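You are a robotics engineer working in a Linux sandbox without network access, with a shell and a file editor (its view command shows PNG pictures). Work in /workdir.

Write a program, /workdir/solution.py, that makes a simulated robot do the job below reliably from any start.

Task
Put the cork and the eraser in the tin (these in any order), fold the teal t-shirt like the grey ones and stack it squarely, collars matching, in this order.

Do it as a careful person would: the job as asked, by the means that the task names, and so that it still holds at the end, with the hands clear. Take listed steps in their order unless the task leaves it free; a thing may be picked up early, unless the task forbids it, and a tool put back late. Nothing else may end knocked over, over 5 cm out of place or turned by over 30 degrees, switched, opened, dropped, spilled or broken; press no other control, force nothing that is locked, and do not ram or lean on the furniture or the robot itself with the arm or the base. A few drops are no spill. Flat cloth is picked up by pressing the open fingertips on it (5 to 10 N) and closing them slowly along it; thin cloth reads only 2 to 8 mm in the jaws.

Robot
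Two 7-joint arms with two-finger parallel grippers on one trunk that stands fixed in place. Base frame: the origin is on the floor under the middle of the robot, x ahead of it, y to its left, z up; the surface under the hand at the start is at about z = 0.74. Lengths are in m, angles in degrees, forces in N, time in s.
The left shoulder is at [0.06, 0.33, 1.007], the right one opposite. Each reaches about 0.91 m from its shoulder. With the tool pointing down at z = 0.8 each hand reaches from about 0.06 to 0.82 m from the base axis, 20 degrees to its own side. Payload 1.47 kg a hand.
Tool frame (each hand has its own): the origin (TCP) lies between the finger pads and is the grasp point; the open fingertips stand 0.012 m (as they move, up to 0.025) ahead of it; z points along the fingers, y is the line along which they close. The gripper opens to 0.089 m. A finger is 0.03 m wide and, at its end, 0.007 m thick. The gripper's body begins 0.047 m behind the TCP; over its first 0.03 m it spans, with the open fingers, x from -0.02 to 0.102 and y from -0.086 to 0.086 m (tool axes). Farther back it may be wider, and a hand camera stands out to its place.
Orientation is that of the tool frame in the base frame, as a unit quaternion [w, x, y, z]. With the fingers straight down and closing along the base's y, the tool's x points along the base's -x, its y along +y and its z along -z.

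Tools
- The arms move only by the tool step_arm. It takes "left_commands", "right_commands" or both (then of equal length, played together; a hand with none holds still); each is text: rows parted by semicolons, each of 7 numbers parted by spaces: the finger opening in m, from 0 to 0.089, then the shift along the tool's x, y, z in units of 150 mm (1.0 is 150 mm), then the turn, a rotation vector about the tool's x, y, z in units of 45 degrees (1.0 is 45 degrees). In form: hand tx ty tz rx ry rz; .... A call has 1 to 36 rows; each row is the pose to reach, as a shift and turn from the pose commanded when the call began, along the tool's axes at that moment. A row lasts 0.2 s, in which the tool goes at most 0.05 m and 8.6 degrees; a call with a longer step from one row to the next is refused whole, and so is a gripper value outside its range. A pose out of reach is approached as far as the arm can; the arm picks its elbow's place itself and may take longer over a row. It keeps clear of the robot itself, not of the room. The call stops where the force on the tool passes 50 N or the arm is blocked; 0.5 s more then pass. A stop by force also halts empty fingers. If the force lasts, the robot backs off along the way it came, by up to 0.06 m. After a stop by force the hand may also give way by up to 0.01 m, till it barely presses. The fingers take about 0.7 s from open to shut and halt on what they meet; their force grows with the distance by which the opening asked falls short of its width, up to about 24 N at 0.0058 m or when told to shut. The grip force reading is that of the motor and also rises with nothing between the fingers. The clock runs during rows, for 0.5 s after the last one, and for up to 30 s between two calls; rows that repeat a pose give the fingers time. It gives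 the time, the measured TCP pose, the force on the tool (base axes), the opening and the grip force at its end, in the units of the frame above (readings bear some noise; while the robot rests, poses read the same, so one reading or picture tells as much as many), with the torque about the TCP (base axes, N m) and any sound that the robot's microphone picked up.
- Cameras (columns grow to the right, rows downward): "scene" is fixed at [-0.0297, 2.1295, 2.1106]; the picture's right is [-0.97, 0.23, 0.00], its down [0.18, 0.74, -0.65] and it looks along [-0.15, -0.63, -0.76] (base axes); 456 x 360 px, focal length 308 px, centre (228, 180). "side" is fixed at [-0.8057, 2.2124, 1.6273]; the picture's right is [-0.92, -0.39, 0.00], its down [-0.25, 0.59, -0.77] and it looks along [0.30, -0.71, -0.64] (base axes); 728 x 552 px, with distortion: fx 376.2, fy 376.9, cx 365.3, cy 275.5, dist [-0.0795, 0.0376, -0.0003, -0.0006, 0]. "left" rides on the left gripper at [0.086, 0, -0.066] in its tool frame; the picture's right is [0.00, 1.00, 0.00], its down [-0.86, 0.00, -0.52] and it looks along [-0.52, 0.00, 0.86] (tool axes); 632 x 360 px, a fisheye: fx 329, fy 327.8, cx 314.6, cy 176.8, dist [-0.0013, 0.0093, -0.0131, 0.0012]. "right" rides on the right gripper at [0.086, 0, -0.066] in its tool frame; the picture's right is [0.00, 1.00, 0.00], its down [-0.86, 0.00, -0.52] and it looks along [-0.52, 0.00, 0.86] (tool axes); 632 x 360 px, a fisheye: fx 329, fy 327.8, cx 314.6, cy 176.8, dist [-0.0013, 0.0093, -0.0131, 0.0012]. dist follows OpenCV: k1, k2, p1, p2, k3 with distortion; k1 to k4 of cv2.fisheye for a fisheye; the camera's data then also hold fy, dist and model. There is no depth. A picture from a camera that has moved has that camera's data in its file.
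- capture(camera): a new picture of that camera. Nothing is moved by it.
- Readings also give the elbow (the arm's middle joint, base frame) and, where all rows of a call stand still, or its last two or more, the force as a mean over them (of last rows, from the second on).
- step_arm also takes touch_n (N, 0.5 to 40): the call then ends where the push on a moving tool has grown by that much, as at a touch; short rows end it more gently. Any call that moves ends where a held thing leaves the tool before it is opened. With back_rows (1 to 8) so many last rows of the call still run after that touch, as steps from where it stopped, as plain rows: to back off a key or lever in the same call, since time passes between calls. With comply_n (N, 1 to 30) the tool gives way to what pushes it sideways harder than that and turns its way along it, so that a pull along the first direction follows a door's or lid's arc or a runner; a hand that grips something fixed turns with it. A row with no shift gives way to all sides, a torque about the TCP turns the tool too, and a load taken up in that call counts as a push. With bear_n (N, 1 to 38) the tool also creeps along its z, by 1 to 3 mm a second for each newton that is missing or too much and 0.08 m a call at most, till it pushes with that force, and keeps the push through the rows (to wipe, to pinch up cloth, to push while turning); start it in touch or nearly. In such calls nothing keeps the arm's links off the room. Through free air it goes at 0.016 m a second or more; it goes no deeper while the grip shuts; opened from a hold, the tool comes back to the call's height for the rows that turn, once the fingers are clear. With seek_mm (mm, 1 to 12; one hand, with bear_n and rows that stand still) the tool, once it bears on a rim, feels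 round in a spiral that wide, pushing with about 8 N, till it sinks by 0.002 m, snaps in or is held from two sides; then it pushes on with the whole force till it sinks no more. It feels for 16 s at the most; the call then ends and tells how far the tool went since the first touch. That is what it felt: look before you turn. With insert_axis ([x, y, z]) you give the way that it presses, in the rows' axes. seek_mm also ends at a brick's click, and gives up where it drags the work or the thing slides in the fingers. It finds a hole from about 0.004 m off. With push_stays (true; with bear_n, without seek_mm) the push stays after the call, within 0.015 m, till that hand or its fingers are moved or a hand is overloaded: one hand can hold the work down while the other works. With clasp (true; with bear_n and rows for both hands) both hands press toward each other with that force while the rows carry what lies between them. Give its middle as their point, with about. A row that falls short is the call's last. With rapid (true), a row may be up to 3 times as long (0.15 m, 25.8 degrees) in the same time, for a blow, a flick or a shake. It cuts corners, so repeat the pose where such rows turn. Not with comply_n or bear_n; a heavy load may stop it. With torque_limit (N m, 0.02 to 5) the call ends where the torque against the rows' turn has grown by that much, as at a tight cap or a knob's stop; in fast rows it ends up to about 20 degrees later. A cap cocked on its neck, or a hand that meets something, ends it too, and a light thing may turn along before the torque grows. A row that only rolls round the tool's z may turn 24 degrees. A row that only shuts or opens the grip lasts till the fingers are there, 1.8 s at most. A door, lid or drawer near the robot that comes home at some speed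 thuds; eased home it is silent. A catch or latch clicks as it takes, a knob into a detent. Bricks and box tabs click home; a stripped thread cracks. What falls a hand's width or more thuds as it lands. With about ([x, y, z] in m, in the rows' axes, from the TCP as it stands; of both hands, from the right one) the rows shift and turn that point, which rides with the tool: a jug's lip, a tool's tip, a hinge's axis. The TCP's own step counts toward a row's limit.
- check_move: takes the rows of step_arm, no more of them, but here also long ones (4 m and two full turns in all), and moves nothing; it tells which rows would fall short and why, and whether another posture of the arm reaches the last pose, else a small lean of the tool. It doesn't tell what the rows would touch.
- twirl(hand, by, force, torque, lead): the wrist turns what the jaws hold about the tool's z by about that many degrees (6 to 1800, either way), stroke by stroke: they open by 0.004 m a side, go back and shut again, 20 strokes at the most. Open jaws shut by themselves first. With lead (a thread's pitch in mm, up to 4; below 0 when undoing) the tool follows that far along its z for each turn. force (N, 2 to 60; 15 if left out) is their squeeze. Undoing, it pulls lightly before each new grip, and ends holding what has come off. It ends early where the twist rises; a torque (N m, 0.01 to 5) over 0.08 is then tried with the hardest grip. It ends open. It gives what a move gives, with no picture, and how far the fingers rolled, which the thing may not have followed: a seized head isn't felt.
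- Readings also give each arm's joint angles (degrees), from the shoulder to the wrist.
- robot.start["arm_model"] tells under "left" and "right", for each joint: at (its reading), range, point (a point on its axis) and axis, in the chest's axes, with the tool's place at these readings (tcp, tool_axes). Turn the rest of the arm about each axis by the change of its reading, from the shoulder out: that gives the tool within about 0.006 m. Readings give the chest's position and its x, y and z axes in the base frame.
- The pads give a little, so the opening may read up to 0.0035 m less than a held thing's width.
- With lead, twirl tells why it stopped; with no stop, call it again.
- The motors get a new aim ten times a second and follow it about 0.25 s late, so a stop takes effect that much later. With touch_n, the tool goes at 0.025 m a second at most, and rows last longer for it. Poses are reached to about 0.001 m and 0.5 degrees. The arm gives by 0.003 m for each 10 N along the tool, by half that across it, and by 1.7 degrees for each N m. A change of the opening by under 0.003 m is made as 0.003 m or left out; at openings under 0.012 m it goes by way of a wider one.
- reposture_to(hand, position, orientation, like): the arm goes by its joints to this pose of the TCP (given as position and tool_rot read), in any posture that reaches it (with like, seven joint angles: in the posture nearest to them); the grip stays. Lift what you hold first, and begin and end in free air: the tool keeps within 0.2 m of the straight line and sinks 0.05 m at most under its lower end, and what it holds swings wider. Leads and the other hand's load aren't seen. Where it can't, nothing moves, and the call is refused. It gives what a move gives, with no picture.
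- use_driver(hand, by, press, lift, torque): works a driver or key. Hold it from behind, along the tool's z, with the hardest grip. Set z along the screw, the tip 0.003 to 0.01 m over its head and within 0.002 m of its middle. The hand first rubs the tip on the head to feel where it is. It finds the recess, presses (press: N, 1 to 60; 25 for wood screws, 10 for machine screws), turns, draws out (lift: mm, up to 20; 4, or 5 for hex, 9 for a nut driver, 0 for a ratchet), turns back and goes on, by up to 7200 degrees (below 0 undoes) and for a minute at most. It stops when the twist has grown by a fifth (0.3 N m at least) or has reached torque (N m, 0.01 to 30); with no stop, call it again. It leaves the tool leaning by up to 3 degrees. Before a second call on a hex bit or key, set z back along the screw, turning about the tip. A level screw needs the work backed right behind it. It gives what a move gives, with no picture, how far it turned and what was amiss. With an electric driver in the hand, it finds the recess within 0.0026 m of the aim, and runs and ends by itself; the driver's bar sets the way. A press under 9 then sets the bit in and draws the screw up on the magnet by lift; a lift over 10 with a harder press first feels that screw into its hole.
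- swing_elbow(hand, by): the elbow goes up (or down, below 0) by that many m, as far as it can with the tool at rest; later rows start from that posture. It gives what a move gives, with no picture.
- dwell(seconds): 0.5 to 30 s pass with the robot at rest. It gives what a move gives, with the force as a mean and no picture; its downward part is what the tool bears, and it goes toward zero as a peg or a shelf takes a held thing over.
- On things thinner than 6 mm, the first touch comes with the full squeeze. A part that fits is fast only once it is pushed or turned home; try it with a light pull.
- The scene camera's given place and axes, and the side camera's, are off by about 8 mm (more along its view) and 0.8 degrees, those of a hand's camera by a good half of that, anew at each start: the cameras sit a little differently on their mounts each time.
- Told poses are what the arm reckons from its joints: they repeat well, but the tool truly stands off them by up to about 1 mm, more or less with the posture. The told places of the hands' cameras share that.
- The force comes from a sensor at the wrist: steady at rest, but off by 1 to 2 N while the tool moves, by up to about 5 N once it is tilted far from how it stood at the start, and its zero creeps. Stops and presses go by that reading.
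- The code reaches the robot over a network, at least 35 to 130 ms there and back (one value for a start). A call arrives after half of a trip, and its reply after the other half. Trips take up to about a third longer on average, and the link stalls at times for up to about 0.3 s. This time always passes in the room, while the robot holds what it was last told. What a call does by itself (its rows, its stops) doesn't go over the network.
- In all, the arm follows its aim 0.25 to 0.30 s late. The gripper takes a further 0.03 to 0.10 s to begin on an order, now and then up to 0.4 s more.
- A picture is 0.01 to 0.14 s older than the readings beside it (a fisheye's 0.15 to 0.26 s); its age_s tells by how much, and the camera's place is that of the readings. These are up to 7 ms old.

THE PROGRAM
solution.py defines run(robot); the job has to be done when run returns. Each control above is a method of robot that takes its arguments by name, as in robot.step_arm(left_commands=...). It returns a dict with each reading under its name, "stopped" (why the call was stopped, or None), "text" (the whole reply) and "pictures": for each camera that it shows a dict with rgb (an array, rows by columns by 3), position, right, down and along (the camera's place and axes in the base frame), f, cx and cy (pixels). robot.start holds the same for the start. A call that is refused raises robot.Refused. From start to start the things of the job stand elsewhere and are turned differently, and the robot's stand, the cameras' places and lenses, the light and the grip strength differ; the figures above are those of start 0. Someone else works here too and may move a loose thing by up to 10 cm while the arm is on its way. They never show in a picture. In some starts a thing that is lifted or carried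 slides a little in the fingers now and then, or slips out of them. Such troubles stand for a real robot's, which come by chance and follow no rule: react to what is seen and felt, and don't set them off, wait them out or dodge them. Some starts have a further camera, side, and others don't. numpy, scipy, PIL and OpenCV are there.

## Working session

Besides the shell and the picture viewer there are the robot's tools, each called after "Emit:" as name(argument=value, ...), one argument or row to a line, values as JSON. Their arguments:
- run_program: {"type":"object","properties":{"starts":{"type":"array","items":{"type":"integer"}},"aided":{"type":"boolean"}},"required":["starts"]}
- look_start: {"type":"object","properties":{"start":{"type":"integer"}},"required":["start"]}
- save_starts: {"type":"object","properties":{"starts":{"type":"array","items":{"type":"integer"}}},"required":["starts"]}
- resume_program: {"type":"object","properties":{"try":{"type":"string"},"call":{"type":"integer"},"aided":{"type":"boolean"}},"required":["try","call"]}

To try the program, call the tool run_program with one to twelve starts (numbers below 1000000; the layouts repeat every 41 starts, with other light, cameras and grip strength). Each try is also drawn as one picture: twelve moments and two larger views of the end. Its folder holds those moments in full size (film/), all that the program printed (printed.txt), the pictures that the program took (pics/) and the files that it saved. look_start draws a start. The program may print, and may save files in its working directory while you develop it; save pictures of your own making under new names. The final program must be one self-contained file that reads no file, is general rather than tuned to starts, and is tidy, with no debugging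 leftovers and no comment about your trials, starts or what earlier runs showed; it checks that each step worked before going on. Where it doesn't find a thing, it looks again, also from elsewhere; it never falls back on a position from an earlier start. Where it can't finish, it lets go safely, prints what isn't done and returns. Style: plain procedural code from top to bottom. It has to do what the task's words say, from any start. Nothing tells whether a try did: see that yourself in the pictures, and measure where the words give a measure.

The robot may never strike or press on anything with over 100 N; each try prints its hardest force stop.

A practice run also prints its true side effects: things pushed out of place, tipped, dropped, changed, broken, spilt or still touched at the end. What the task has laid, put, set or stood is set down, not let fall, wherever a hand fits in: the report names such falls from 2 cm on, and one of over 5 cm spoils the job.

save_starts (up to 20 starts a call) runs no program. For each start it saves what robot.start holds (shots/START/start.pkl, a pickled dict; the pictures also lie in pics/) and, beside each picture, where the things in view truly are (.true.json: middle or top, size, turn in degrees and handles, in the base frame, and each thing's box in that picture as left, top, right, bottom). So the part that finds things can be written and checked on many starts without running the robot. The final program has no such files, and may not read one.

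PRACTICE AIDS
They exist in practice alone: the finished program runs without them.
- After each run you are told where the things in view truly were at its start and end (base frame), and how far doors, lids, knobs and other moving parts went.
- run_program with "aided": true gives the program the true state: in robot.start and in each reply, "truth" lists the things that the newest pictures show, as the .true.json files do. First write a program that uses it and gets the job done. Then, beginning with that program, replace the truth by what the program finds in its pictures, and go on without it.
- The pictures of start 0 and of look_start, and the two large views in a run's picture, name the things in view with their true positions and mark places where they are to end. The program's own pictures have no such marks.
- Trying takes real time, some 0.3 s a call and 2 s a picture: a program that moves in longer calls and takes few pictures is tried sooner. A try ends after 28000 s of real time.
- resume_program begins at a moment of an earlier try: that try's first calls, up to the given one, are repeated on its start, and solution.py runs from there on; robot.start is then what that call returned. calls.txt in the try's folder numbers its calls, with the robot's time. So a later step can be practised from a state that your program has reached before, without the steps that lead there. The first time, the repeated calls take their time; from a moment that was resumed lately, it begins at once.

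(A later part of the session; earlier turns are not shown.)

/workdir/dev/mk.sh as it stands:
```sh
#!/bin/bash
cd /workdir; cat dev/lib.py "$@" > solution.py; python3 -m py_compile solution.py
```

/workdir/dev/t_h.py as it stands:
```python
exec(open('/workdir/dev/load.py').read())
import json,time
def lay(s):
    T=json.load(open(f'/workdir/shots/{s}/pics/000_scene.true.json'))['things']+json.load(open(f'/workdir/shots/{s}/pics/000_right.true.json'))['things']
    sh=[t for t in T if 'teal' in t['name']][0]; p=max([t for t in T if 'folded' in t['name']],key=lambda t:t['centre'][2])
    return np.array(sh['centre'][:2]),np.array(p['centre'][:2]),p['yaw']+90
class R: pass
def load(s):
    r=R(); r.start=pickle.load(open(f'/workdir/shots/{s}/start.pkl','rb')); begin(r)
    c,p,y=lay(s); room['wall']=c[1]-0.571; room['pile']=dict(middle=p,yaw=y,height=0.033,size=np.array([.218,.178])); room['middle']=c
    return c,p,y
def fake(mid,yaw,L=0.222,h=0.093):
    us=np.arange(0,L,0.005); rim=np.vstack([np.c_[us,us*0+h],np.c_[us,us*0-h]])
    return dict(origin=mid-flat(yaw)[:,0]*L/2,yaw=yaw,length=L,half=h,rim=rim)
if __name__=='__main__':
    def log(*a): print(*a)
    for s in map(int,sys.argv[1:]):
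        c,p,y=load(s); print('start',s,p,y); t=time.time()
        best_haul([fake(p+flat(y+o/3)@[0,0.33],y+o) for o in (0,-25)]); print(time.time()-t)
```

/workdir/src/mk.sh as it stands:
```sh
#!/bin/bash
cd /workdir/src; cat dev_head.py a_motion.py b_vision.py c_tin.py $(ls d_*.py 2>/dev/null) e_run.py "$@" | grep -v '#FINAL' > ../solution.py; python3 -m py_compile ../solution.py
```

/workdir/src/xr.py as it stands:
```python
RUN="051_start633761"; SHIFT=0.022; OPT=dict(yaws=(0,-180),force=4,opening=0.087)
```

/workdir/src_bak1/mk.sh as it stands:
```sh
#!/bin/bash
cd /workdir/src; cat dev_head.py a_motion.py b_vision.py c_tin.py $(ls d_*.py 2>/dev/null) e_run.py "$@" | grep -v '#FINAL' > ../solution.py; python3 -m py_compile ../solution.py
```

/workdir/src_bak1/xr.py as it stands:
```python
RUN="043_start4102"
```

Emit:
resume_program(
  try="051_start633761",
  call=113,
)

```text
start 633761: the program ran to its end; ended at 244 s after 14 calls; force stops 0; side effects: none; picture: runs/054_start633761/film.png
truly, at the start (base frame, m): cork middle [0.396, -0.179, 0.757], turned -78.0 degrees; tin top [0.706, -0.255, 0.744], turned -108.0 degrees; eraser middle [0.245, 0.295, 0.748], turned -155.0 degrees; teal t-shirt middle [0.471, 0.07, 0.742], its own corners (two of the hem, then the upper outer ends) [[0.24, -0.096, 0.742], [0.239, 0.237, 0.742], [0.586, 0.323, 0.743], [0.586, -0.182, 0.743]], the middle of its top edge [0.674, 0.07, 0.742], 100% lying open; folded grey t-shirt middle [0.429, -0.343, 0.771], turned -83.0 degrees; folded grey t-shirt middle [0.441, -0.334, 0.75], turned -86.0 degrees; tin middle [0.706, -0.255, 0.75], turned -108.0 degrees; palette middle [0.343, 0.433, 0.749], turned -90.0 degrees; model cradle middle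 [0.436, 0.46, 0.747], turned -90.0 degrees; thimble cup middle [0.27, 0.431, 0.753], turned -90.0 degrees; coal store middle [0.532, 0.49, 0.774], turned -90.0 degrees; wooden painting handle middle [0.348, 0.503, 0.768], turned -90.0 degrees
truly, at the end (base frame, m): cork middle [0.701, -0.284, 0.761], turned -98.0 degrees; tin top [0.706, -0.255, 0.744], turned -108.0 degrees; eraser middle [0.719, -0.218, 0.752], turned -170.0 degrees; teal t-shirt middle [0.45, 0.003, 0.753], its own corners (two of the hem, then the upper outer ends) [[0.553, -0.003, 0.756], [0.535, -0.046, 0.753], [0.481, 0.036, 0.762], [0.473, 0.041, 0.764]], the middle of its top edge [0.553, -0.018, 0.755], 26% lying open; purple brush middle [0.324, 0.616, 0.756], turned 1.0 degrees; drip tray middle [0.265, 0.629, 0.746], turned -90.0 degrees; wooden painting handle middle [0.348, 0.503, 0.768], turned -90.0 degrees; thimble cup middle [0.27, 0.493, 0.753], turned -90.0 degrees; thimble cup middle [0.27, 0.431, 0.753], turned -90.0 degrees; red round brush middle [0.282, 0.822, 0.756], turned 1.0 degrees; palette middle [0.343, 0.433, 0.749], turned -90.0 degrees; red round brush middle [0.324, 0.822, 0.756], turned 1.0 degrees; folded grey t-shirt middle [0.429, -0.343, 0.771], turned -83.0 degrees; folded grey t-shirt middle [0.441, -0.334, 0.75], turned -86.0 degrees; model cradle middle [0.436, 0.46, 0.747], turned -90.0 degrees; coal store middle [0.532, 0.49, 0.774], turned -90.0 degrees
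```

```bash
cd /workdir; echo 'RUN="051_start633761"; SHIFT=0.0; OPT=dict(yaws=(0,-180),force=8)' > src/xr.py; src/mk.sh xr.py x12.py
```

```text
(no output)
```

Emit:
resume_program(
  try="051_start633761",
  call=113,
)

```text
start 633761: the program ran to its end; ended at 246 s after 14 calls; force stops 0; side effects: none; picture: runs/055_start633761/film.png
truly, at the start (base frame, m): cork middle [0.396, -0.179, 0.757], turned -78.0 degrees; tin top [0.706, -0.255, 0.744], turned -108.0 degrees; eraser middle [0.245, 0.295, 0.748], turned -155.0 degrees; teal t-shirt middle [0.471, 0.07, 0.742], its own corners (two of the hem, then the upper outer ends) [[0.24, -0.096, 0.742], [0.239, 0.237, 0.742], [0.586, 0.323, 0.743], [0.586, -0.182, 0.743]], the middle of its top edge [0.674, 0.07, 0.742], 100% lying open; folded grey t-shirt middle [0.429, -0.343, 0.771], turned -83.0 degrees; folded grey t-shirt middle [0.441, -0.334, 0.75], turned -86.0 degrees; tin middle [0.706, -0.255, 0.75], turned -108.0 degrees; palette middle [0.343, 0.433, 0.749], turned -90.0 degrees; model cradle middle [0.436, 0.46, 0.747], turned -90.0 degrees; thimble cup middle [0.27, 0.431, 0.753], turned -90.0 degrees; coal store middle [0.532, 0.49, 0.774], turned -90.0 degrees; wooden painting handle middle [0.348, 0.503, 0.768], turned -90.0 degrees
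truly, at the end (base frame, m): cork middle [0.701, -0.284, 0.761], turned -98.0 degrees; tin top [0.706, -0.255, 0.744], turned -108.0 degrees; eraser middle [0.719, -0.218, 0.752], turned -170.0 degrees; teal t-shirt middle [0.451, -0.004, 0.756], its own corners (two of the hem, then the upper outer ends) [[0.542, -0.028, 0.771], [0.536, -0.046, 0.769], [0.476, 0.012, 0.757], [0.47, 0.021, 0.754]], the middle of its top edge [0.54, -0.033, 0.768], 22% lying open; purple brush middle [0.324, 0.616, 0.756], turned 1.0 degrees; drip tray middle [0.265, 0.629, 0.746], turned -90.0 degrees; wooden painting handle middle [0.348, 0.503, 0.768], turned -90.0 degrees; thimble cup middle [0.27, 0.493, 0.753], turned -90.0 degrees; thimble cup middle [0.27, 0.431, 0.753], turned -90.0 degrees; red round brush middle [0.282, 0.822, 0.756], turned 1.0 degrees; palette middle [0.343, 0.433, 0.749], turned -90.0 degrees; red round brush middle [0.324, 0.822, 0.756], turned 1.0 degrees; folded grey t-shirt middle [0.429, -0.343, 0.771], turned -83.0 degrees; folded grey t-shirt middle [0.441, -0.334, 0.75], turned -86.0 degrees; model cradle middle [0.436, 0.46, 0.747], turned -90.0 degrees; coal store middle [0.532, 0.49, 0.774], turned -90.0 degrees
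```

```bash
cd /workdir; echo 'RUN="051_start633761"; SHIFT=0.022; OPT=dict(yaws=(0,-180),force=4,opening=0.087)' > src/xr.py; src/mk.sh xr.py x12.py
```

```text
(no output)
```

Emit:
resume_program(
  try="051_start633761",
  call=113,
)

```text
start 633761: the program ran to its end; ended at 246 s after 14 calls; force stops 0; side effects: none; picture: runs/056_start633761/film.png
truly, at the start (base frame, m): cork middle [0.396, -0.179, 0.757], turned -78.0 degrees; tin top [0.706, -0.255, 0.744], turned -108.0 degrees; eraser middle [0.245, 0.295, 0.748], turned -155.0 degrees; teal t-shirt middle [0.471, 0.07, 0.742], its own corners (two of the hem, then the upper outer ends) [[0.24, -0.096, 0.742], [0.239, 0.237, 0.742], [0.586, 0.323, 0.743], [0.586, -0.182, 0.743]], the middle of its top edge [0.674, 0.07, 0.742], 100% lying open; folded grey t-shirt middle [0.429, -0.343, 0.771], turned -83.0 degrees; folded grey t-shirt middle [0.441, -0.334, 0.75], turned -86.0 degrees; tin middle [0.706, -0.255, 0.75], turned -108.0 degrees; palette middle [0.343, 0.433, 0.749], turned -90.0 degrees; model cradle middle [0.436, 0.46, 0.747], turned -90.0 degrees; thimble cup middle [0.27, 0.431, 0.753], turned -90.0 degrees; coal store middle [0.532, 0.49, 0.774], turned -90.0 degrees; wooden painting handle middle [0.348, 0.503, 0.768], turned -90.0 degrees
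truly, at the end (base frame, m): cork middle [0.701, -0.284, 0.761], turned -98.0 degrees; tin top [0.706, -0.255, 0.744], turned -108.0 degrees; eraser middle [0.719, -0.218, 0.752], turned -170.0 degrees; teal t-shirt middle [0.45, 0.002, 0.754], its own corners (two of the hem, then the upper outer ends) [[0.549, -0.009, 0.758], [0.537, -0.047, 0.756], [0.478, 0.03, 0.757], [0.468, 0.038, 0.756]], the middle of its top edge [0.55, -0.018, 0.755], 26% lying open; purple brush middle [0.324, 0.616, 0.756], turned 1.0 degrees; drip tray middle [0.265, 0.629, 0.746], turned -90.0 degrees; wooden painting handle middle [0.348, 0.503, 0.768], turned -90.0 degrees; thimble cup middle [0.27, 0.493, 0.753], turned -90.0 degrees; thimble cup middle [0.27, 0.431, 0.753], turned -90.0 degrees; red round brush middle [0.282, 0.822, 0.756], turned 1.0 degrees; palette middle [0.343, 0.433, 0.749], turned -90.0 degrees; red round brush middle [0.324, 0.822, 0.756], turned 1.0 degrees; folded grey t-shirt middle [0.429, -0.343, 0.771], turned -83.0 degrees; folded grey t-shirt middle [0.441, -0.334, 0.75], turned -86.0 degrees; model cradle middle [0.436, 0.46, 0.747], turned -90.0 degrees; coal store middle [0.532, 0.49, 0.774], turned -90.0 degrees
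```

```bash
cd /workdir; grep -h " cloth \|want\|options" runs/05[456]_*/log.txt | cut -c1-180; python3 dev/rect.py s 051_start633761 053 054 055 056
```

```text
 218.9 options [2.1547457613535315, 0.0]
 243.4 cloth [0.3537 0.0281] yaw -15.7 len 0.2212 half 0.0890
 243.4 want [ 0.4588 -0.0037] -16.9073856342539 [ 0.4602 -0.0019]
 218.9 options [13.402174625131654, 0.0]
 245.5 cloth [0.3565 0.0315] yaw -21.5 len 0.2264 half 0.0772
 245.5 want [ 0.4588 -0.0037] -16.9073856342539 [ 0.4617 -0.01  ]
 218.9 options [13.798553434904012, 0.0]
 246.1 cloth [0.3521 0.0283] yaw -16.5 len 0.2247 half 0.0881
 246.1 want [ 0.4588 -0.0037] -16.9073856342539 [ 0.4598 -0.0036]
```

View /workdir/dev/m.jpg

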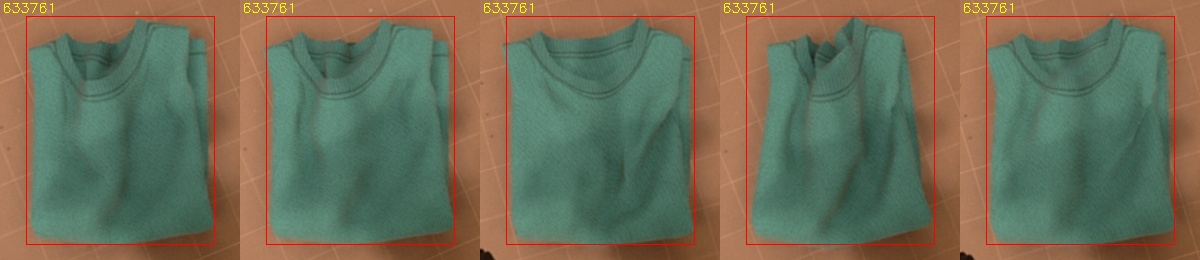

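```bash
cd /workdir; ls; ls src dev; wc -l src/*.py; cat src/d_stack.py
```

```text
__pycache__
dev
log.txt
pics
runs
shots
solution.py
src
src_bak1
start0
dev:
callno.sh
cam.py
cf.sh
crop.py
e1.py
e2.py
e3.py
f2.py
f3.py
fold1.py
jl.py
kin.py
lib.py
load.py
log.txt
m.jpg
m_a.png
m_b.png
m_c.png
mk.sh
mont.py
mp.py
r10.py
r11.py
r12.py
r13.py
r2.py
r3.py
r4.py
r5.py
r6.py
r7.py
r8.py
r9.py
rect.py
rep.py
s0.txt
s1.txt
sim.py
sl.py
summ.py
t2.py
t7.py
t_b.py
t_c.py
t_c2.py
t_cal.py
t_col.py
t_fing.py
t_g.py
t_g2.py
t_h.py
t_kin.py
t_l.py
t_lay.py
t_o.py
t_p.py
t_p2.py
t_r.py
t_s.py
t_v.py
t_w.py
tv.py
v1.py
v2.py
v3.py
z.jpg
zm.py

src:
a_motion.py
b_vision.py
c_tin.py
d_fold.py
d_stack.py
dev_head.py
e_run.py
final.sh
mk.sh
x1.py
x10.py
x11.py
x12.py
x2.py
x3.py
x4.py
x5.py
x6.py
x7.py
x8.py
x9.py
xc.py
xr.py
  355 src/a_motion.py
  319 src/b_vision.py
  208 src/c_tin.py
  161 src/d_fold.py
  210 src/d_stack.py
   37 src/dev_head.py
   42 src/e_run.py
    5 src/x1.py
   13 src/x10.py
   27 src/x11.py
   28 src/x12.py
   38 src/x2.py
   10 src/x3.py
   14 src/x4.py
    4 src/x5.py
   20 src/x6.py
    5 src/x7.py
   14 src/x8.py
    5 src/x9.py
   25 src/xc.py
    1 src/xr.py
 1541 total


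# ---------------------------------------------------------------- folding the shirt

def measure(robot, xy, lens, *shape):
    """Measure the shirt from right above it, looking from other places too if need be; shape is passed on to cloth_in."""
    for yaw, higher in ((-180, 0), (-180, 0), (-165, 0.04), (-195, 0.08)):
        view = look(robot, xy - [0.015, 0], yaw, min(lens + higher, 0.48))
        rim = cloth_outline([view], 0)
        middle = np.percentile(rim, [1, 99], axis=0).mean(0) if len(rim) else room["middle"]
        cloth = cloth_in([view], *shape)
        if cloth and np.linalg.norm(middle - xy) < 0.05:
            describe("cloth", cloth)  #DEV
            return cloth
        xy = middle
    raise Stuck("the teal t-shirt does not lie as it should")


def measure_again(robot, shirt, guides):
    return measure(robot, middle_of(shirt), 0.44, 0.004, shirt["yaw"], 0.5, guides)


def fold_sleeve(robot, shirt):
    """Lay the right sleeve onto the back, so that it ends up under its side and cannot turn over later."""
    for _ in range(4):
        u, v = tip_of(shirt, -1)
        if -v < shirt["half"] + 0.04:
            return shirt
        along, left = flat(shirt["yaw"]).T
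        goals = {"right": above(at(shirt, u - 0.005, -2 * (shirt["half"] + 0.012) - v), 0.017)}
        choices = [{"right": edge_grip(at(shirt, u - 0.005, v), left, camera, 0.034, clear=0)} for camera in (along, -along)]
        lay_over(robot, shirt, min(choices, key=lambda grips: plan(fold_ways(grips, goals, SIDE_FOLD))[0]), goals, SIDE_FOLD)
        shirt = measure_again(robot, shirt, (-1, 1))
    raise Stuck("the sleeve does not fold in")


def fold_side(robot, shirt, sign, keep):
    """Lay the left (sign 1) or right side over the back, so that the shirt keeps this width."""
    far, near = HANDS[::sign]
    for _ in range(4):
        crease = keep - shirt["half"]
        along, left = flat(shirt["yaw"]).T
        u, v = np.abs(tip_of(shirt, sign))
        spots = {near: (0.02, side_of(shirt, sign, 0.02), 0.004, 0)}
        if u > 0.55 * shirt["length"] and v > max(spots[near][1], crease) + 0.04:
            spots[far] = (u - 0.005, v, -0.002, -0.012)
        else:
            spots[far] = (0.75 * shirt["length"], side_of(shirt, sign, 0.75 * shirt["length"]), 0.003, 0.002)
        spots = {hand: place for hand, place in spots.items() if place[1] > crease + 0.022}
        if not spots:
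            return shirt
        grips = {hand: edge_grip(at(shirt, u, sign * v), -sign * left, -along, min(0.034, v - crease - 0.005), clear=clear) for hand, (u, v, clear, _) in spots.items()}
        goals = {hand: above(at(shirt, u, sign * (2 * crease - v - further)), 0.03 if hand == far and sign < 0 else 0.017) for hand, (u, v, _, further) in spots.items()}
        lay_over(robot, shirt, grips, goals, SIDE_FOLD)
        shirt = measure_again(robot, shirt, (-sign,))
    raise Stuck("the t-shirt's side does not fold in")


def fold_collar(robot, strip):
    """Roll the collar's end over onto the hem, and give the bundle.

    The strip is slid into reach for the pinch, and drawn out again so that the hem is clear of the table's edge and of the trunk.
    """
    full, tug = strip["length"], END_FOLD["tug"]
    for _ in range(5):
        along, left = flat(strip["yaw"]).T
        collar = at(strip, strip["length"], 0)[0]
        if collar > 0.724:
            start = at(strip, 0.11, 0)
            strip["origin"] = at(strip, 0.719 - collar, 0)
            slide(robot, [(start, 0), (at(strip, 0.11, 0), 0)], 0.008)
        else:
            crease = strip["length"] - 0.525 * full
            middle = (side_of(strip, 1, full - 0.05) - side_of(strip, -1, full - 0.05)) / 2
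            grips, goals = {}, {}
            for hand, sign in zip(HANDS, (1, -1)):
                u = end_of(strip, middle + sign * 0.068) - 0.002
                grips[hand] = edge_grip(at(strip, u, middle + sign * 0.068), -along, sign * left, 0.04, 3, 0.004, 8)
                goals[hand] = above(at(strip, 2 * crease - u + tug, sign * 0.068), 0.026)
            lay_over(robot, strip, grips, goals, END_FOLD)
            cloth = measure(robot, at(strip, 0.1 + tug, 0), 0.36, 0.015, strip["yaw"] + 180, 0.8)
            if cloth["length"] < 0.6 * full:
                return cloth
        strip = measure_again(robot, strip, (-1, 1))
        if strip["length"] < full - 0.03:
            break
    raise Stuck("the t-shirt does not fold in half")


def fold(robot):
    width = room["pile"]["size"][1] - 0.001
    shirt = measure(robot, middle_of(room["shirt"]), 0.44, 0.0025, room["shirt"]["yaw"])
    room["hem"] = shirt["origin"][0]
    shirt = fold_side(robot, shirt, 1, shirt["half"] + width / 2)
    shirt = fold_sleeve(robot, shirt)
    shirt = fold_side(robot, shirt, -1, width)
    room["strip"] = shirt; checkpoint("strip")  #DEV
    return fold_collar(robot, shirt)


# ---------------------------------------------------------------- stacking

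def stage(robot, bundle):
    """Slide the bundle beside the pile, its collar pointing nearly the same way.

    The lower layers lag behind the top one in a turn, so the hand turns too far and then back.
    """
    pile = room["pile"]
    goal, yaw = pile["middle"] + flat(pile["yaw"] - 13)[:, 1] * 0.34, pile["yaw"] - 25
    for _ in range(4):
        start, turn = middle_of(bundle), wrap(yaw - bundle["yaw"])
        if np.linalg.norm(start - goal) < 0.03 and abs(turn) < 9:
            return bundle
        inward = np.maximum(start, [room["hem"] + 0.12, -1])
        slide(robot, [(start, 0), (inward, 0), (goal, 1.05 * turn + 10 * np.sign(turn)), (goal, 1.05 * turn - 2 * np.sign(turn))], 0.02)
        bundle = measure(robot, goal, 0.34, 0.015, yaw, 0.8)
    raise Stuck("the folded t-shirt does not slide to the pile")


def haul(bundle, grips, roll, stroke):
    """The hands' ways that lift the bundle over the pile's edge and draw it out on top.

    The left hand leans by roll to reach; the last two poses stroke the pinched edge out and leave it.
    """
    pile = room["pile"]
    turn = pile["yaw"] - bundle["yaw"]
    left = flat(pile["yaw"])[:, 1]
    top = pile["height"] + 0.009
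    ways = {}
    for hand, angle, lead, out in (("left", roll, 0.006 + 0.001 * (roll - 44), stroke), ("right", 32, -0.005, 0.025)):
        grip = grips[hand]
        start, back = grip["shut at"], grip["way"]
        end = pile["middle"] + flat(turn) @ (start - middle_of(bundle)) + lead * left
        axes = rot("z", turn) @ rolled(grip, angle)
        low = 0.014 + np.abs(axes[2, :2]) @ [0.015, 0.011] + max(angle - 45, 0) * 0.0007
        path = ((0.13, 0.09), (0.06, 0.09), (0.012, 0.05), (0, low), (-out, low + 0.008))
        way = [pose(above(start - 0.02 * back, 0.06), grip["axes"], 0), pose(above(start - 0.06 * back, top + 0.055), grip["level"], 0)]
        way += [pose(above(end + v * left, top + over), axes, 0) for v, over in path]
        ways[hand] = way + [(way[-1][0] + 0.03 * UP - 0.04 * axes[:, 2], axes, 0)]
    return ways


def best_haul(bundle):
    """The grips on the bundle's side, and the ways onto the pile, that suit the arms best."""
    along, left = flat(bundle["yaw"]).T
    options = []
    for roll, stroke in ((44, 0.02), (49, 0.02), (49, 0.008), (54, 0.008), (58, 0)):
        for splays in ((14, 12), (9, 17), (19, 9)):
            spots = zip(HANDS, (0.032, bundle["length"] - 0.048), (-along, along), splays)
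            grips = {hand: edge_grip(at(bundle, u, -side_of(bundle, -1, u)), left, camera, 0.054, 8, 0.005, splay) for hand, u, camera, splay in spots}
            ways = haul(bundle, grips, roll, stroke)
            ways = {hand: [approach(grips[hand], 0.1), approach(grips[hand], 0), *ways[hand]] for hand in HANDS}
            fault = plan(ways)[0]
            log("haul", roll, stroke, splays, round(fault, 2))  #DEV
            if fault == 0:
                return grips, ways
            options.append((fault + 0.03 * len(options), grips, ways))
    return min(options, key=lambda option: option[0])[1:]


def draw_on(robot, bundle):
    """Pinch the bundle's side with both hands and draw it onto the pile. False if it has not left the mat."""
    grips, ways = best_haul(bundle)
    get_ready(robot, ways)
    if not still_there(snap(robot, "right"), bundle):
        return False
    if not pinch(robot, grips, 0.018):
        unpinch(robot, grips)
        return False
    move(robot, {hand: [here(hand, 0.015 * UP)] for hand in HANDS}, step=0.01)
    rows = spaced({hand: [here(hand), *way[2:-2]] for hand, way in ways.items()}, 0.022, 6)
    follow(robot, {hand: r[1:] for hand, r in rows.items()})
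    status("hauled %d" % len(rows["left"]))  #DEV
    move(robot, {hand: [here(hand, 0.007 * UP, 0.03)] for hand in HANDS}, wait=3)
    stroked, clear = ({hand: way[i][:2] for hand, way in ways.items()} for i in (-2, -1))
    for poses, lift, step in ((stroked, 0, 0.01), (clear, 0, 0.015), (stroked, 0.035, 0.02), (stroked, -0.011, 0.012), (clear, 0.03, 0.015)):
        move(robot, {hand: [(place + lift * UP, axes, 0.02 if lift else 0.03)] for hand, (place, axes) in poses.items()}, step=step)
        status("stroked")  #DEV
    move(robot, {"left": [(arm["left"]["place"] + [0, 0.15, 0.03], rot("z", 15) @ arm["left"]["axes"], 0.02)]})
    return True


def on_pile(robot):
    """The bundle as it lies on the pile, and the shift and the turn that would square it."""
    pile = room["pile"]
    for shift in ((0, 0), (0.03, 0.05)):
        bundle = cloth_in([look(robot, pile["middle"] + shift, -270, 0.4, 4)], pile["height"] + 0.024, pile["yaw"], 0.8)
        if bundle:
            describe("stacked", bundle); log("OFF", (middle_of(bundle) - pile["middle"]) @ flat(pile["yaw"]), bundle["yaw"] - pile["yaw"])  #DEV
            return bundle, pile["middle"] - middle_of(bundle), wrap(pile["yaw"] - bundle["yaw"])
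    raise Stuck("the folded t-shirt is not on the pile")


def stack(robot, bundle):
    locate_pile(robot)
    log("pile", room["pile"])  #DEV
    for _ in range(4):
        bundle = stage(robot, bundle)
        room["bundle"] = bundle; checkpoint("staged")  #DEV
        if draw_on(robot, bundle):
            break
        bundle = measure(robot, middle_of(bundle), 0.34, 0.015, bundle["yaw"], 0.8)
    else:
        raise Stuck("the folded t-shirt cannot be pinched")
    checkpoint("drawn")  #DEV
    bundle, shift, turn = on_pile(robot)
    error = np.abs(shift @ flat(room["pile"]["yaw"])).max() + 0.1 * np.radians(abs(turn))
    outer_size = room["pile"]["size"] + 0.01
    if error > 0.025 or np.abs([bundle["length"], 2 * bundle["half"]] - outer_size).max() > 0.025:
        raise Stuck("the t-shirt does not lie squarely on the pile")
```

```bash
cd /workdir; cat src/d_fold.py; cat src/xr.py src/x12.py; cat src/mk.sh src/final.sh
```

```text
# ---------------------------------------------------------------- handling cloth

def edge_grip(edge, way, camera, opening, dip=4, clear=0.004, splay=0):
    """A pinch of the cloth's edge: one finger stands clear of it on the mat, the other on the cloth.

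    way points from the edge into the cloth and camera to the side for the hand's camera;
    dip lowers the outer finger, and splay leans the hand to its camera's side.
    """
    yaw = heading(way) + (90 if flat(heading(way))[:, 1] @ camera < 0 else -90)
    grip = {"edge": edge, "way": way, "level": down(yaw, -splay), "opening": opening, "depth": opening - clear,
            "open at": edge + (opening / 2 - clear) * way, "shut at": edge + (opening - clear) * way}
    grip["axes"] = rolled(grip, -dip)
    return grip


def rolled(grip, angle):
    """The grip's axes with the fingers swung back toward the edge."""
    return Rotation.from_rotvec(np.cross(UP, level(grip["way"])) * angle, degrees=True).as_matrix() @ grip["level"]


def approach(grip, height):
    return pose(above(grip["open at"], height), grip["axes"], grip["opening"])


def hover(hand, grip):
    tips = above(grip["open at"], 0.1)
    return pose(tips, leaning(hand, tips, grip["axes"], SIDEWAYS)[0], grip["opening"])


def press(robot, hands, force):
    """Let the hands sink till they bear on what is under them. False if they do not."""
    for _ in range(4):
        play(robot, {hand: [here(hand)] * 6 for hand in hands}, bear_n=force)
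        if all(arm[hand]["force"][2] > force - 1.6 for hand in hands):
            status("pressed")  #DEV
            return True
    status("not pressed")  #DEV
    return False


def pinch(robot, grips, thickness):
    """Press the open fingers on the cloth and close them, the inner one staying in its place. True if all hold cloth."""
    if not (move(robot, {hand: [approach(grip, thickness + 0.03)] for hand, grip in grips.items()}, wait=1)
            and move(robot, {hand: [approach(grip, thickness)] for hand, grip in grips.items()}, step=0.015, wait=1)):
        return False
    press(robot, grips, 6)
    closed = np.minimum(np.arange(1, 11) / 8, 1)
    play(robot, {hand: [here(hand, f * level(grip["way"]) * grip["opening"] / 2, (1 - f) * grip["opening"]) for f in closed]
                 for hand, grip in grips.items()}, bear_n=6)
    status("pinched")  #DEV
    return all(holds(hand) for hand in grips)


def holds(hand):
    return arm[hand]["asked"] == 0 and arm[hand]["width"] > 0.0008


def unpinch(robot, grips):
    """Undo a pinch on the spot, the outer finger spreading the edge out again."""
    move(robot, {hand: [here(hand, 0.003 * UP - level(grip["way"]) * (grip["opening"] - arm[hand]["asked"]) / 2, grip["opening"])]
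                 for hand, grip in grips.items()}, wait=2)
    move(robot, {hand: [here(hand, 0.008 * UP)] for hand in grips})
    move(robot, {hand: [here(hand, -0.6 * grip["opening"] * level(grip["way"]))] for hand, grip in grips.items()}, step=0.012)
    rise(robot, grips)


def follow(robot, rows):
    """Carry the cloth along the rows, going on as long as one hand has it. Gives the last row reached."""
    last, done = len(next(iter(rows.values()))) - 1, -1
    for _ in range(3):
        if play(robot, {hand: r[done + 1:] for hand, r in rows.items()}):
            return last
        done = int(np.argmin(sum(np.linalg.norm([row[0] - arm[hand]["place"] for row in r], axis=1) for hand, r in rows.items())))
        if done == last or not any(holds(hand) for hand in rows) or all(holds(hand) for hand in rows):
            break
    return done


def arch(start, end, first_axes, last_axes, count, style):
    """Poses that take pinched cloth over a crease: up and down like a roof, so that it neither drags nor pleats."""
    span = np.linalg.norm((end - start)[:2])
    turn = Rotation.from_matrix(last_axes @ first_axes.T).as_rotvec()
    poses = []
    for f in np.arange(1, count + 1) / count:
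        lift = ((1.1 * f * span) ** -8 + (style["fall"] * (1 - f) * span + 1e-6) ** -8 + style["ceiling"] ** -8) ** -0.125
        axes = Rotation.from_rotvec(turn * max(f - 0.3, 0) / 0.7).as_matrix() @ first_axes
        poses.append(pose(start + f * (end - start) + lift * UP, axes, 0))
    return poses


def release(robot, strokes):
    """Open the fingers and stroke the pinched edge out with them."""
    move(robot, {hand: [here(hand, opening=0.026)] for hand in strokes}, wait=2)
    move(robot, {hand: [here(hand, stroke + 0.002 * UP)] for hand, stroke in strokes.items()}, step=0.012)
    move(robot, {hand: [here(hand, 0.03 * UP)] for hand in strokes}, step=0.015)
    rise(robot, strokes)


def way_over(hand, grip, goal, style):
    """The fingertips' place and axes where a fold begins, after any tug, and where it ends."""
    way, tug = level(grip["way"]), style["tug"]
    start, end = above(grip["shut at"], 0.014 if tug else 0.003) - tug * way, goal - grip["depth"] * way
    for angle in (style["roll"], 0):
        axes, lean = leaning(hand, end + STROKE * way, rolled(grip, angle), SIDEWAYS)
        if lean == 0:
            break
    return (start, leaning(hand, start, grip["axes"], SIDEWAYS)[0] if tug else grip["axes"]), (end, axes)


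def fold_ways(grips, goals, style):
    ways = {}
    for hand, grip in grips.items():
        (start, first), (end, last) = way_over(hand, grip, goals[hand], style)
        far = end + STROKE * level(grip["way"])
        ways[hand] = [hover(hand, grip), approach(grip, 0), pose(start, first, 0), *arch(start, end, first, last, 8, style),
                      pose(far, last, 0), pose(far + 0.09 * UP, last, 0)]
    return ways


def lay_over(robot, cloth, grips, goals, style):
    """Pinch the edges and lay them over to their goals."""
    for hand in set(HANDS) - set(grips):
        rest(robot, hand)
    get_ready(robot, fold_ways(grips, goals, style))
    if not still_there(snap(robot, max(grips)), cloth):
        return
    if not pinch(robot, grips, cloth["height"] + 0.005):
        return unpinch(robot, grips)
    keys = {hand: way_over(hand, grip, goals[hand], style) for hand, grip in grips.items()}
    if style["tug"]:
        move(robot, {hand: [pose(*start, 0)] for hand, (start, _) in keys.items()}, step=0.008, turn=3)
        status("tugged")  #DEV
    count = 10 + int(max(np.linalg.norm(end[0] - start[0]) for start, end in keys.values()) / 0.017)
    follow(robot, {hand: arch(tips_of(hand), end, arm[hand]["axes"], axes, count, style) for hand, (_, (end, axes)) in keys.items()})
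    status("over")  #DEV
    release(robot, {hand: STROKE * level(grip["way"]) for hand, grip in grips.items()})


def slide(robot, stops, height):
    """Press the open right hand on the cloth from this height and slide it; each stop is a place and the turn made by then."""
    path = stops[:1]
    for (start, before), (goal, after) in zip(stops, stops[1:]):
        count = int(abs(after - before) // 60) + int(np.linalg.norm(goal - start) > 0.002 or after != before)
        path += [(start + f * (goal - start), before + f * (after - before)) for f in np.arange(1, count + 1) / max(count, 1)]
    rest(robot, "left")
    options = []
    for yaw in (0, -90, -180, -270):
        way = [pose(above(xy, height), down(yaw + turn), 0.08) for xy, turn in path]
        way.insert(0, (way[0][0] + 0.09 * UP, *way[0][1:]))
        options.append((plan({"right": way})[0] + 0.01 * (yaw % 180 > 0), way))
    way = min(options, key=lambda option: option[0])[1]
    get_ready(robot, {"right": way})
    move(robot, {"right": [(way[1][0] + 0.02 * UP, *way[1][1:])]}, wait=1)
    move(robot, {"right": way[1:2]}, step=0.01, wait=1)
    if press(robot, ["right"], 4):
        for place, axes, opening in way[2:]:
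            move(robot, {"right": [(np.append(place[:2], arm["right"]["place"][2]), axes, opening)]}, step=0.008, turn=5, bear_n=4)
    status("slid")  #DEV
    move(robot, {"right": [here("right", 0.03 * UP)]}, step=0.015)
RUN="051_start633761"; SHIFT=0.022; OPT=dict(yaws=(0,-180),force=4,opening=0.087)
import inspect
def slide2(robot, stops, height, yaws, force, opening=0.08, turn=5):
    path = stops[:1]
    for (start, before), (goal, after) in zip(stops, stops[1:]):
        count = int(abs(after - before) // 60) + int(np.linalg.norm(goal - start) > 0.002 or after != before)
        path += [(start + f * (goal - start), before + f * (after - before)) for f in np.arange(1, count + 1) / max(count, 1)]
    options = []
    for yaw in yaws:
        way = [pose(above(xy, height), down(yaw + t), opening) for xy, t in path]
        way.insert(0, (way[0][0] + 0.09 * UP, *way[0][1:]))
        options.append((plan({"right": way})[0], way))
    log("options", [o[0] for o in options])
    way = min(options, key=lambda option: option[0])[1]
    get_ready(robot, {"right": way})
    move(robot, {"right": [(way[1][0] + 0.02 * UP, *way[1][1:])]}, wait=1)
    move(robot, {"right": way[1:2]}, step=0.01, wait=1)
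    if press(robot, ["right"], force):
        for place, axes, opening in way[2:]:
            move(robot, {"right": [(np.append(place[:2], arm["right"]["place"][2]), axes, opening)]}, step=0.008, turn=turn, bear_n=force)
    status("slid")
    move(robot, {"right": [here("right", 0.03 * UP)]}, step=0.015)
def run(robot):
    begin(robot); restore(robot, RUN, "bundle"); snap(robot, "right"); checkpoint("bundle")
    bundle, pile = room["bundle"], room["pile"]
    goal, yaw = pile["middle"] + flat(pile["yaw"] - 13)[:, 1] * 0.34, pile["yaw"] - 25
    start, turn = middle_of(bundle) + SHIFT * flat(bundle["yaw"])[:, 0], wrap(yaw - bundle["yaw"])
    slide2(robot, [(start, 0), (goal + SHIFT * flat(yaw)[:, 0], 1.04 * turn)], 0.02, **OPT)
    room["bundle"] = measure(robot, goal, 0.34, 0.015, yaw, 0.8); log("want", goal, yaw, middle_of(room["bundle"])); checkpoint("staged"); checkpoint("drawn")
#!/bin/bash
cd /workdir/src; cat dev_head.py a_motion.py b_vision.py c_tin.py $(ls d_*.py 2>/dev/null) e_run.py "$@" | grep -v '#FINAL' > ../solution.py; python3 -m py_compile ../solution.py
#!/bin/bash
cd /workdir/src; cat a_motion.py b_vision.py c_tin.py d_fold.py d_stack.py e_run.py | grep -v '#DEV' | sed 's/  #FINAL//' > ../solution.py; python3 -m py_compile ../solution.py; wc -l ../solution.py
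```

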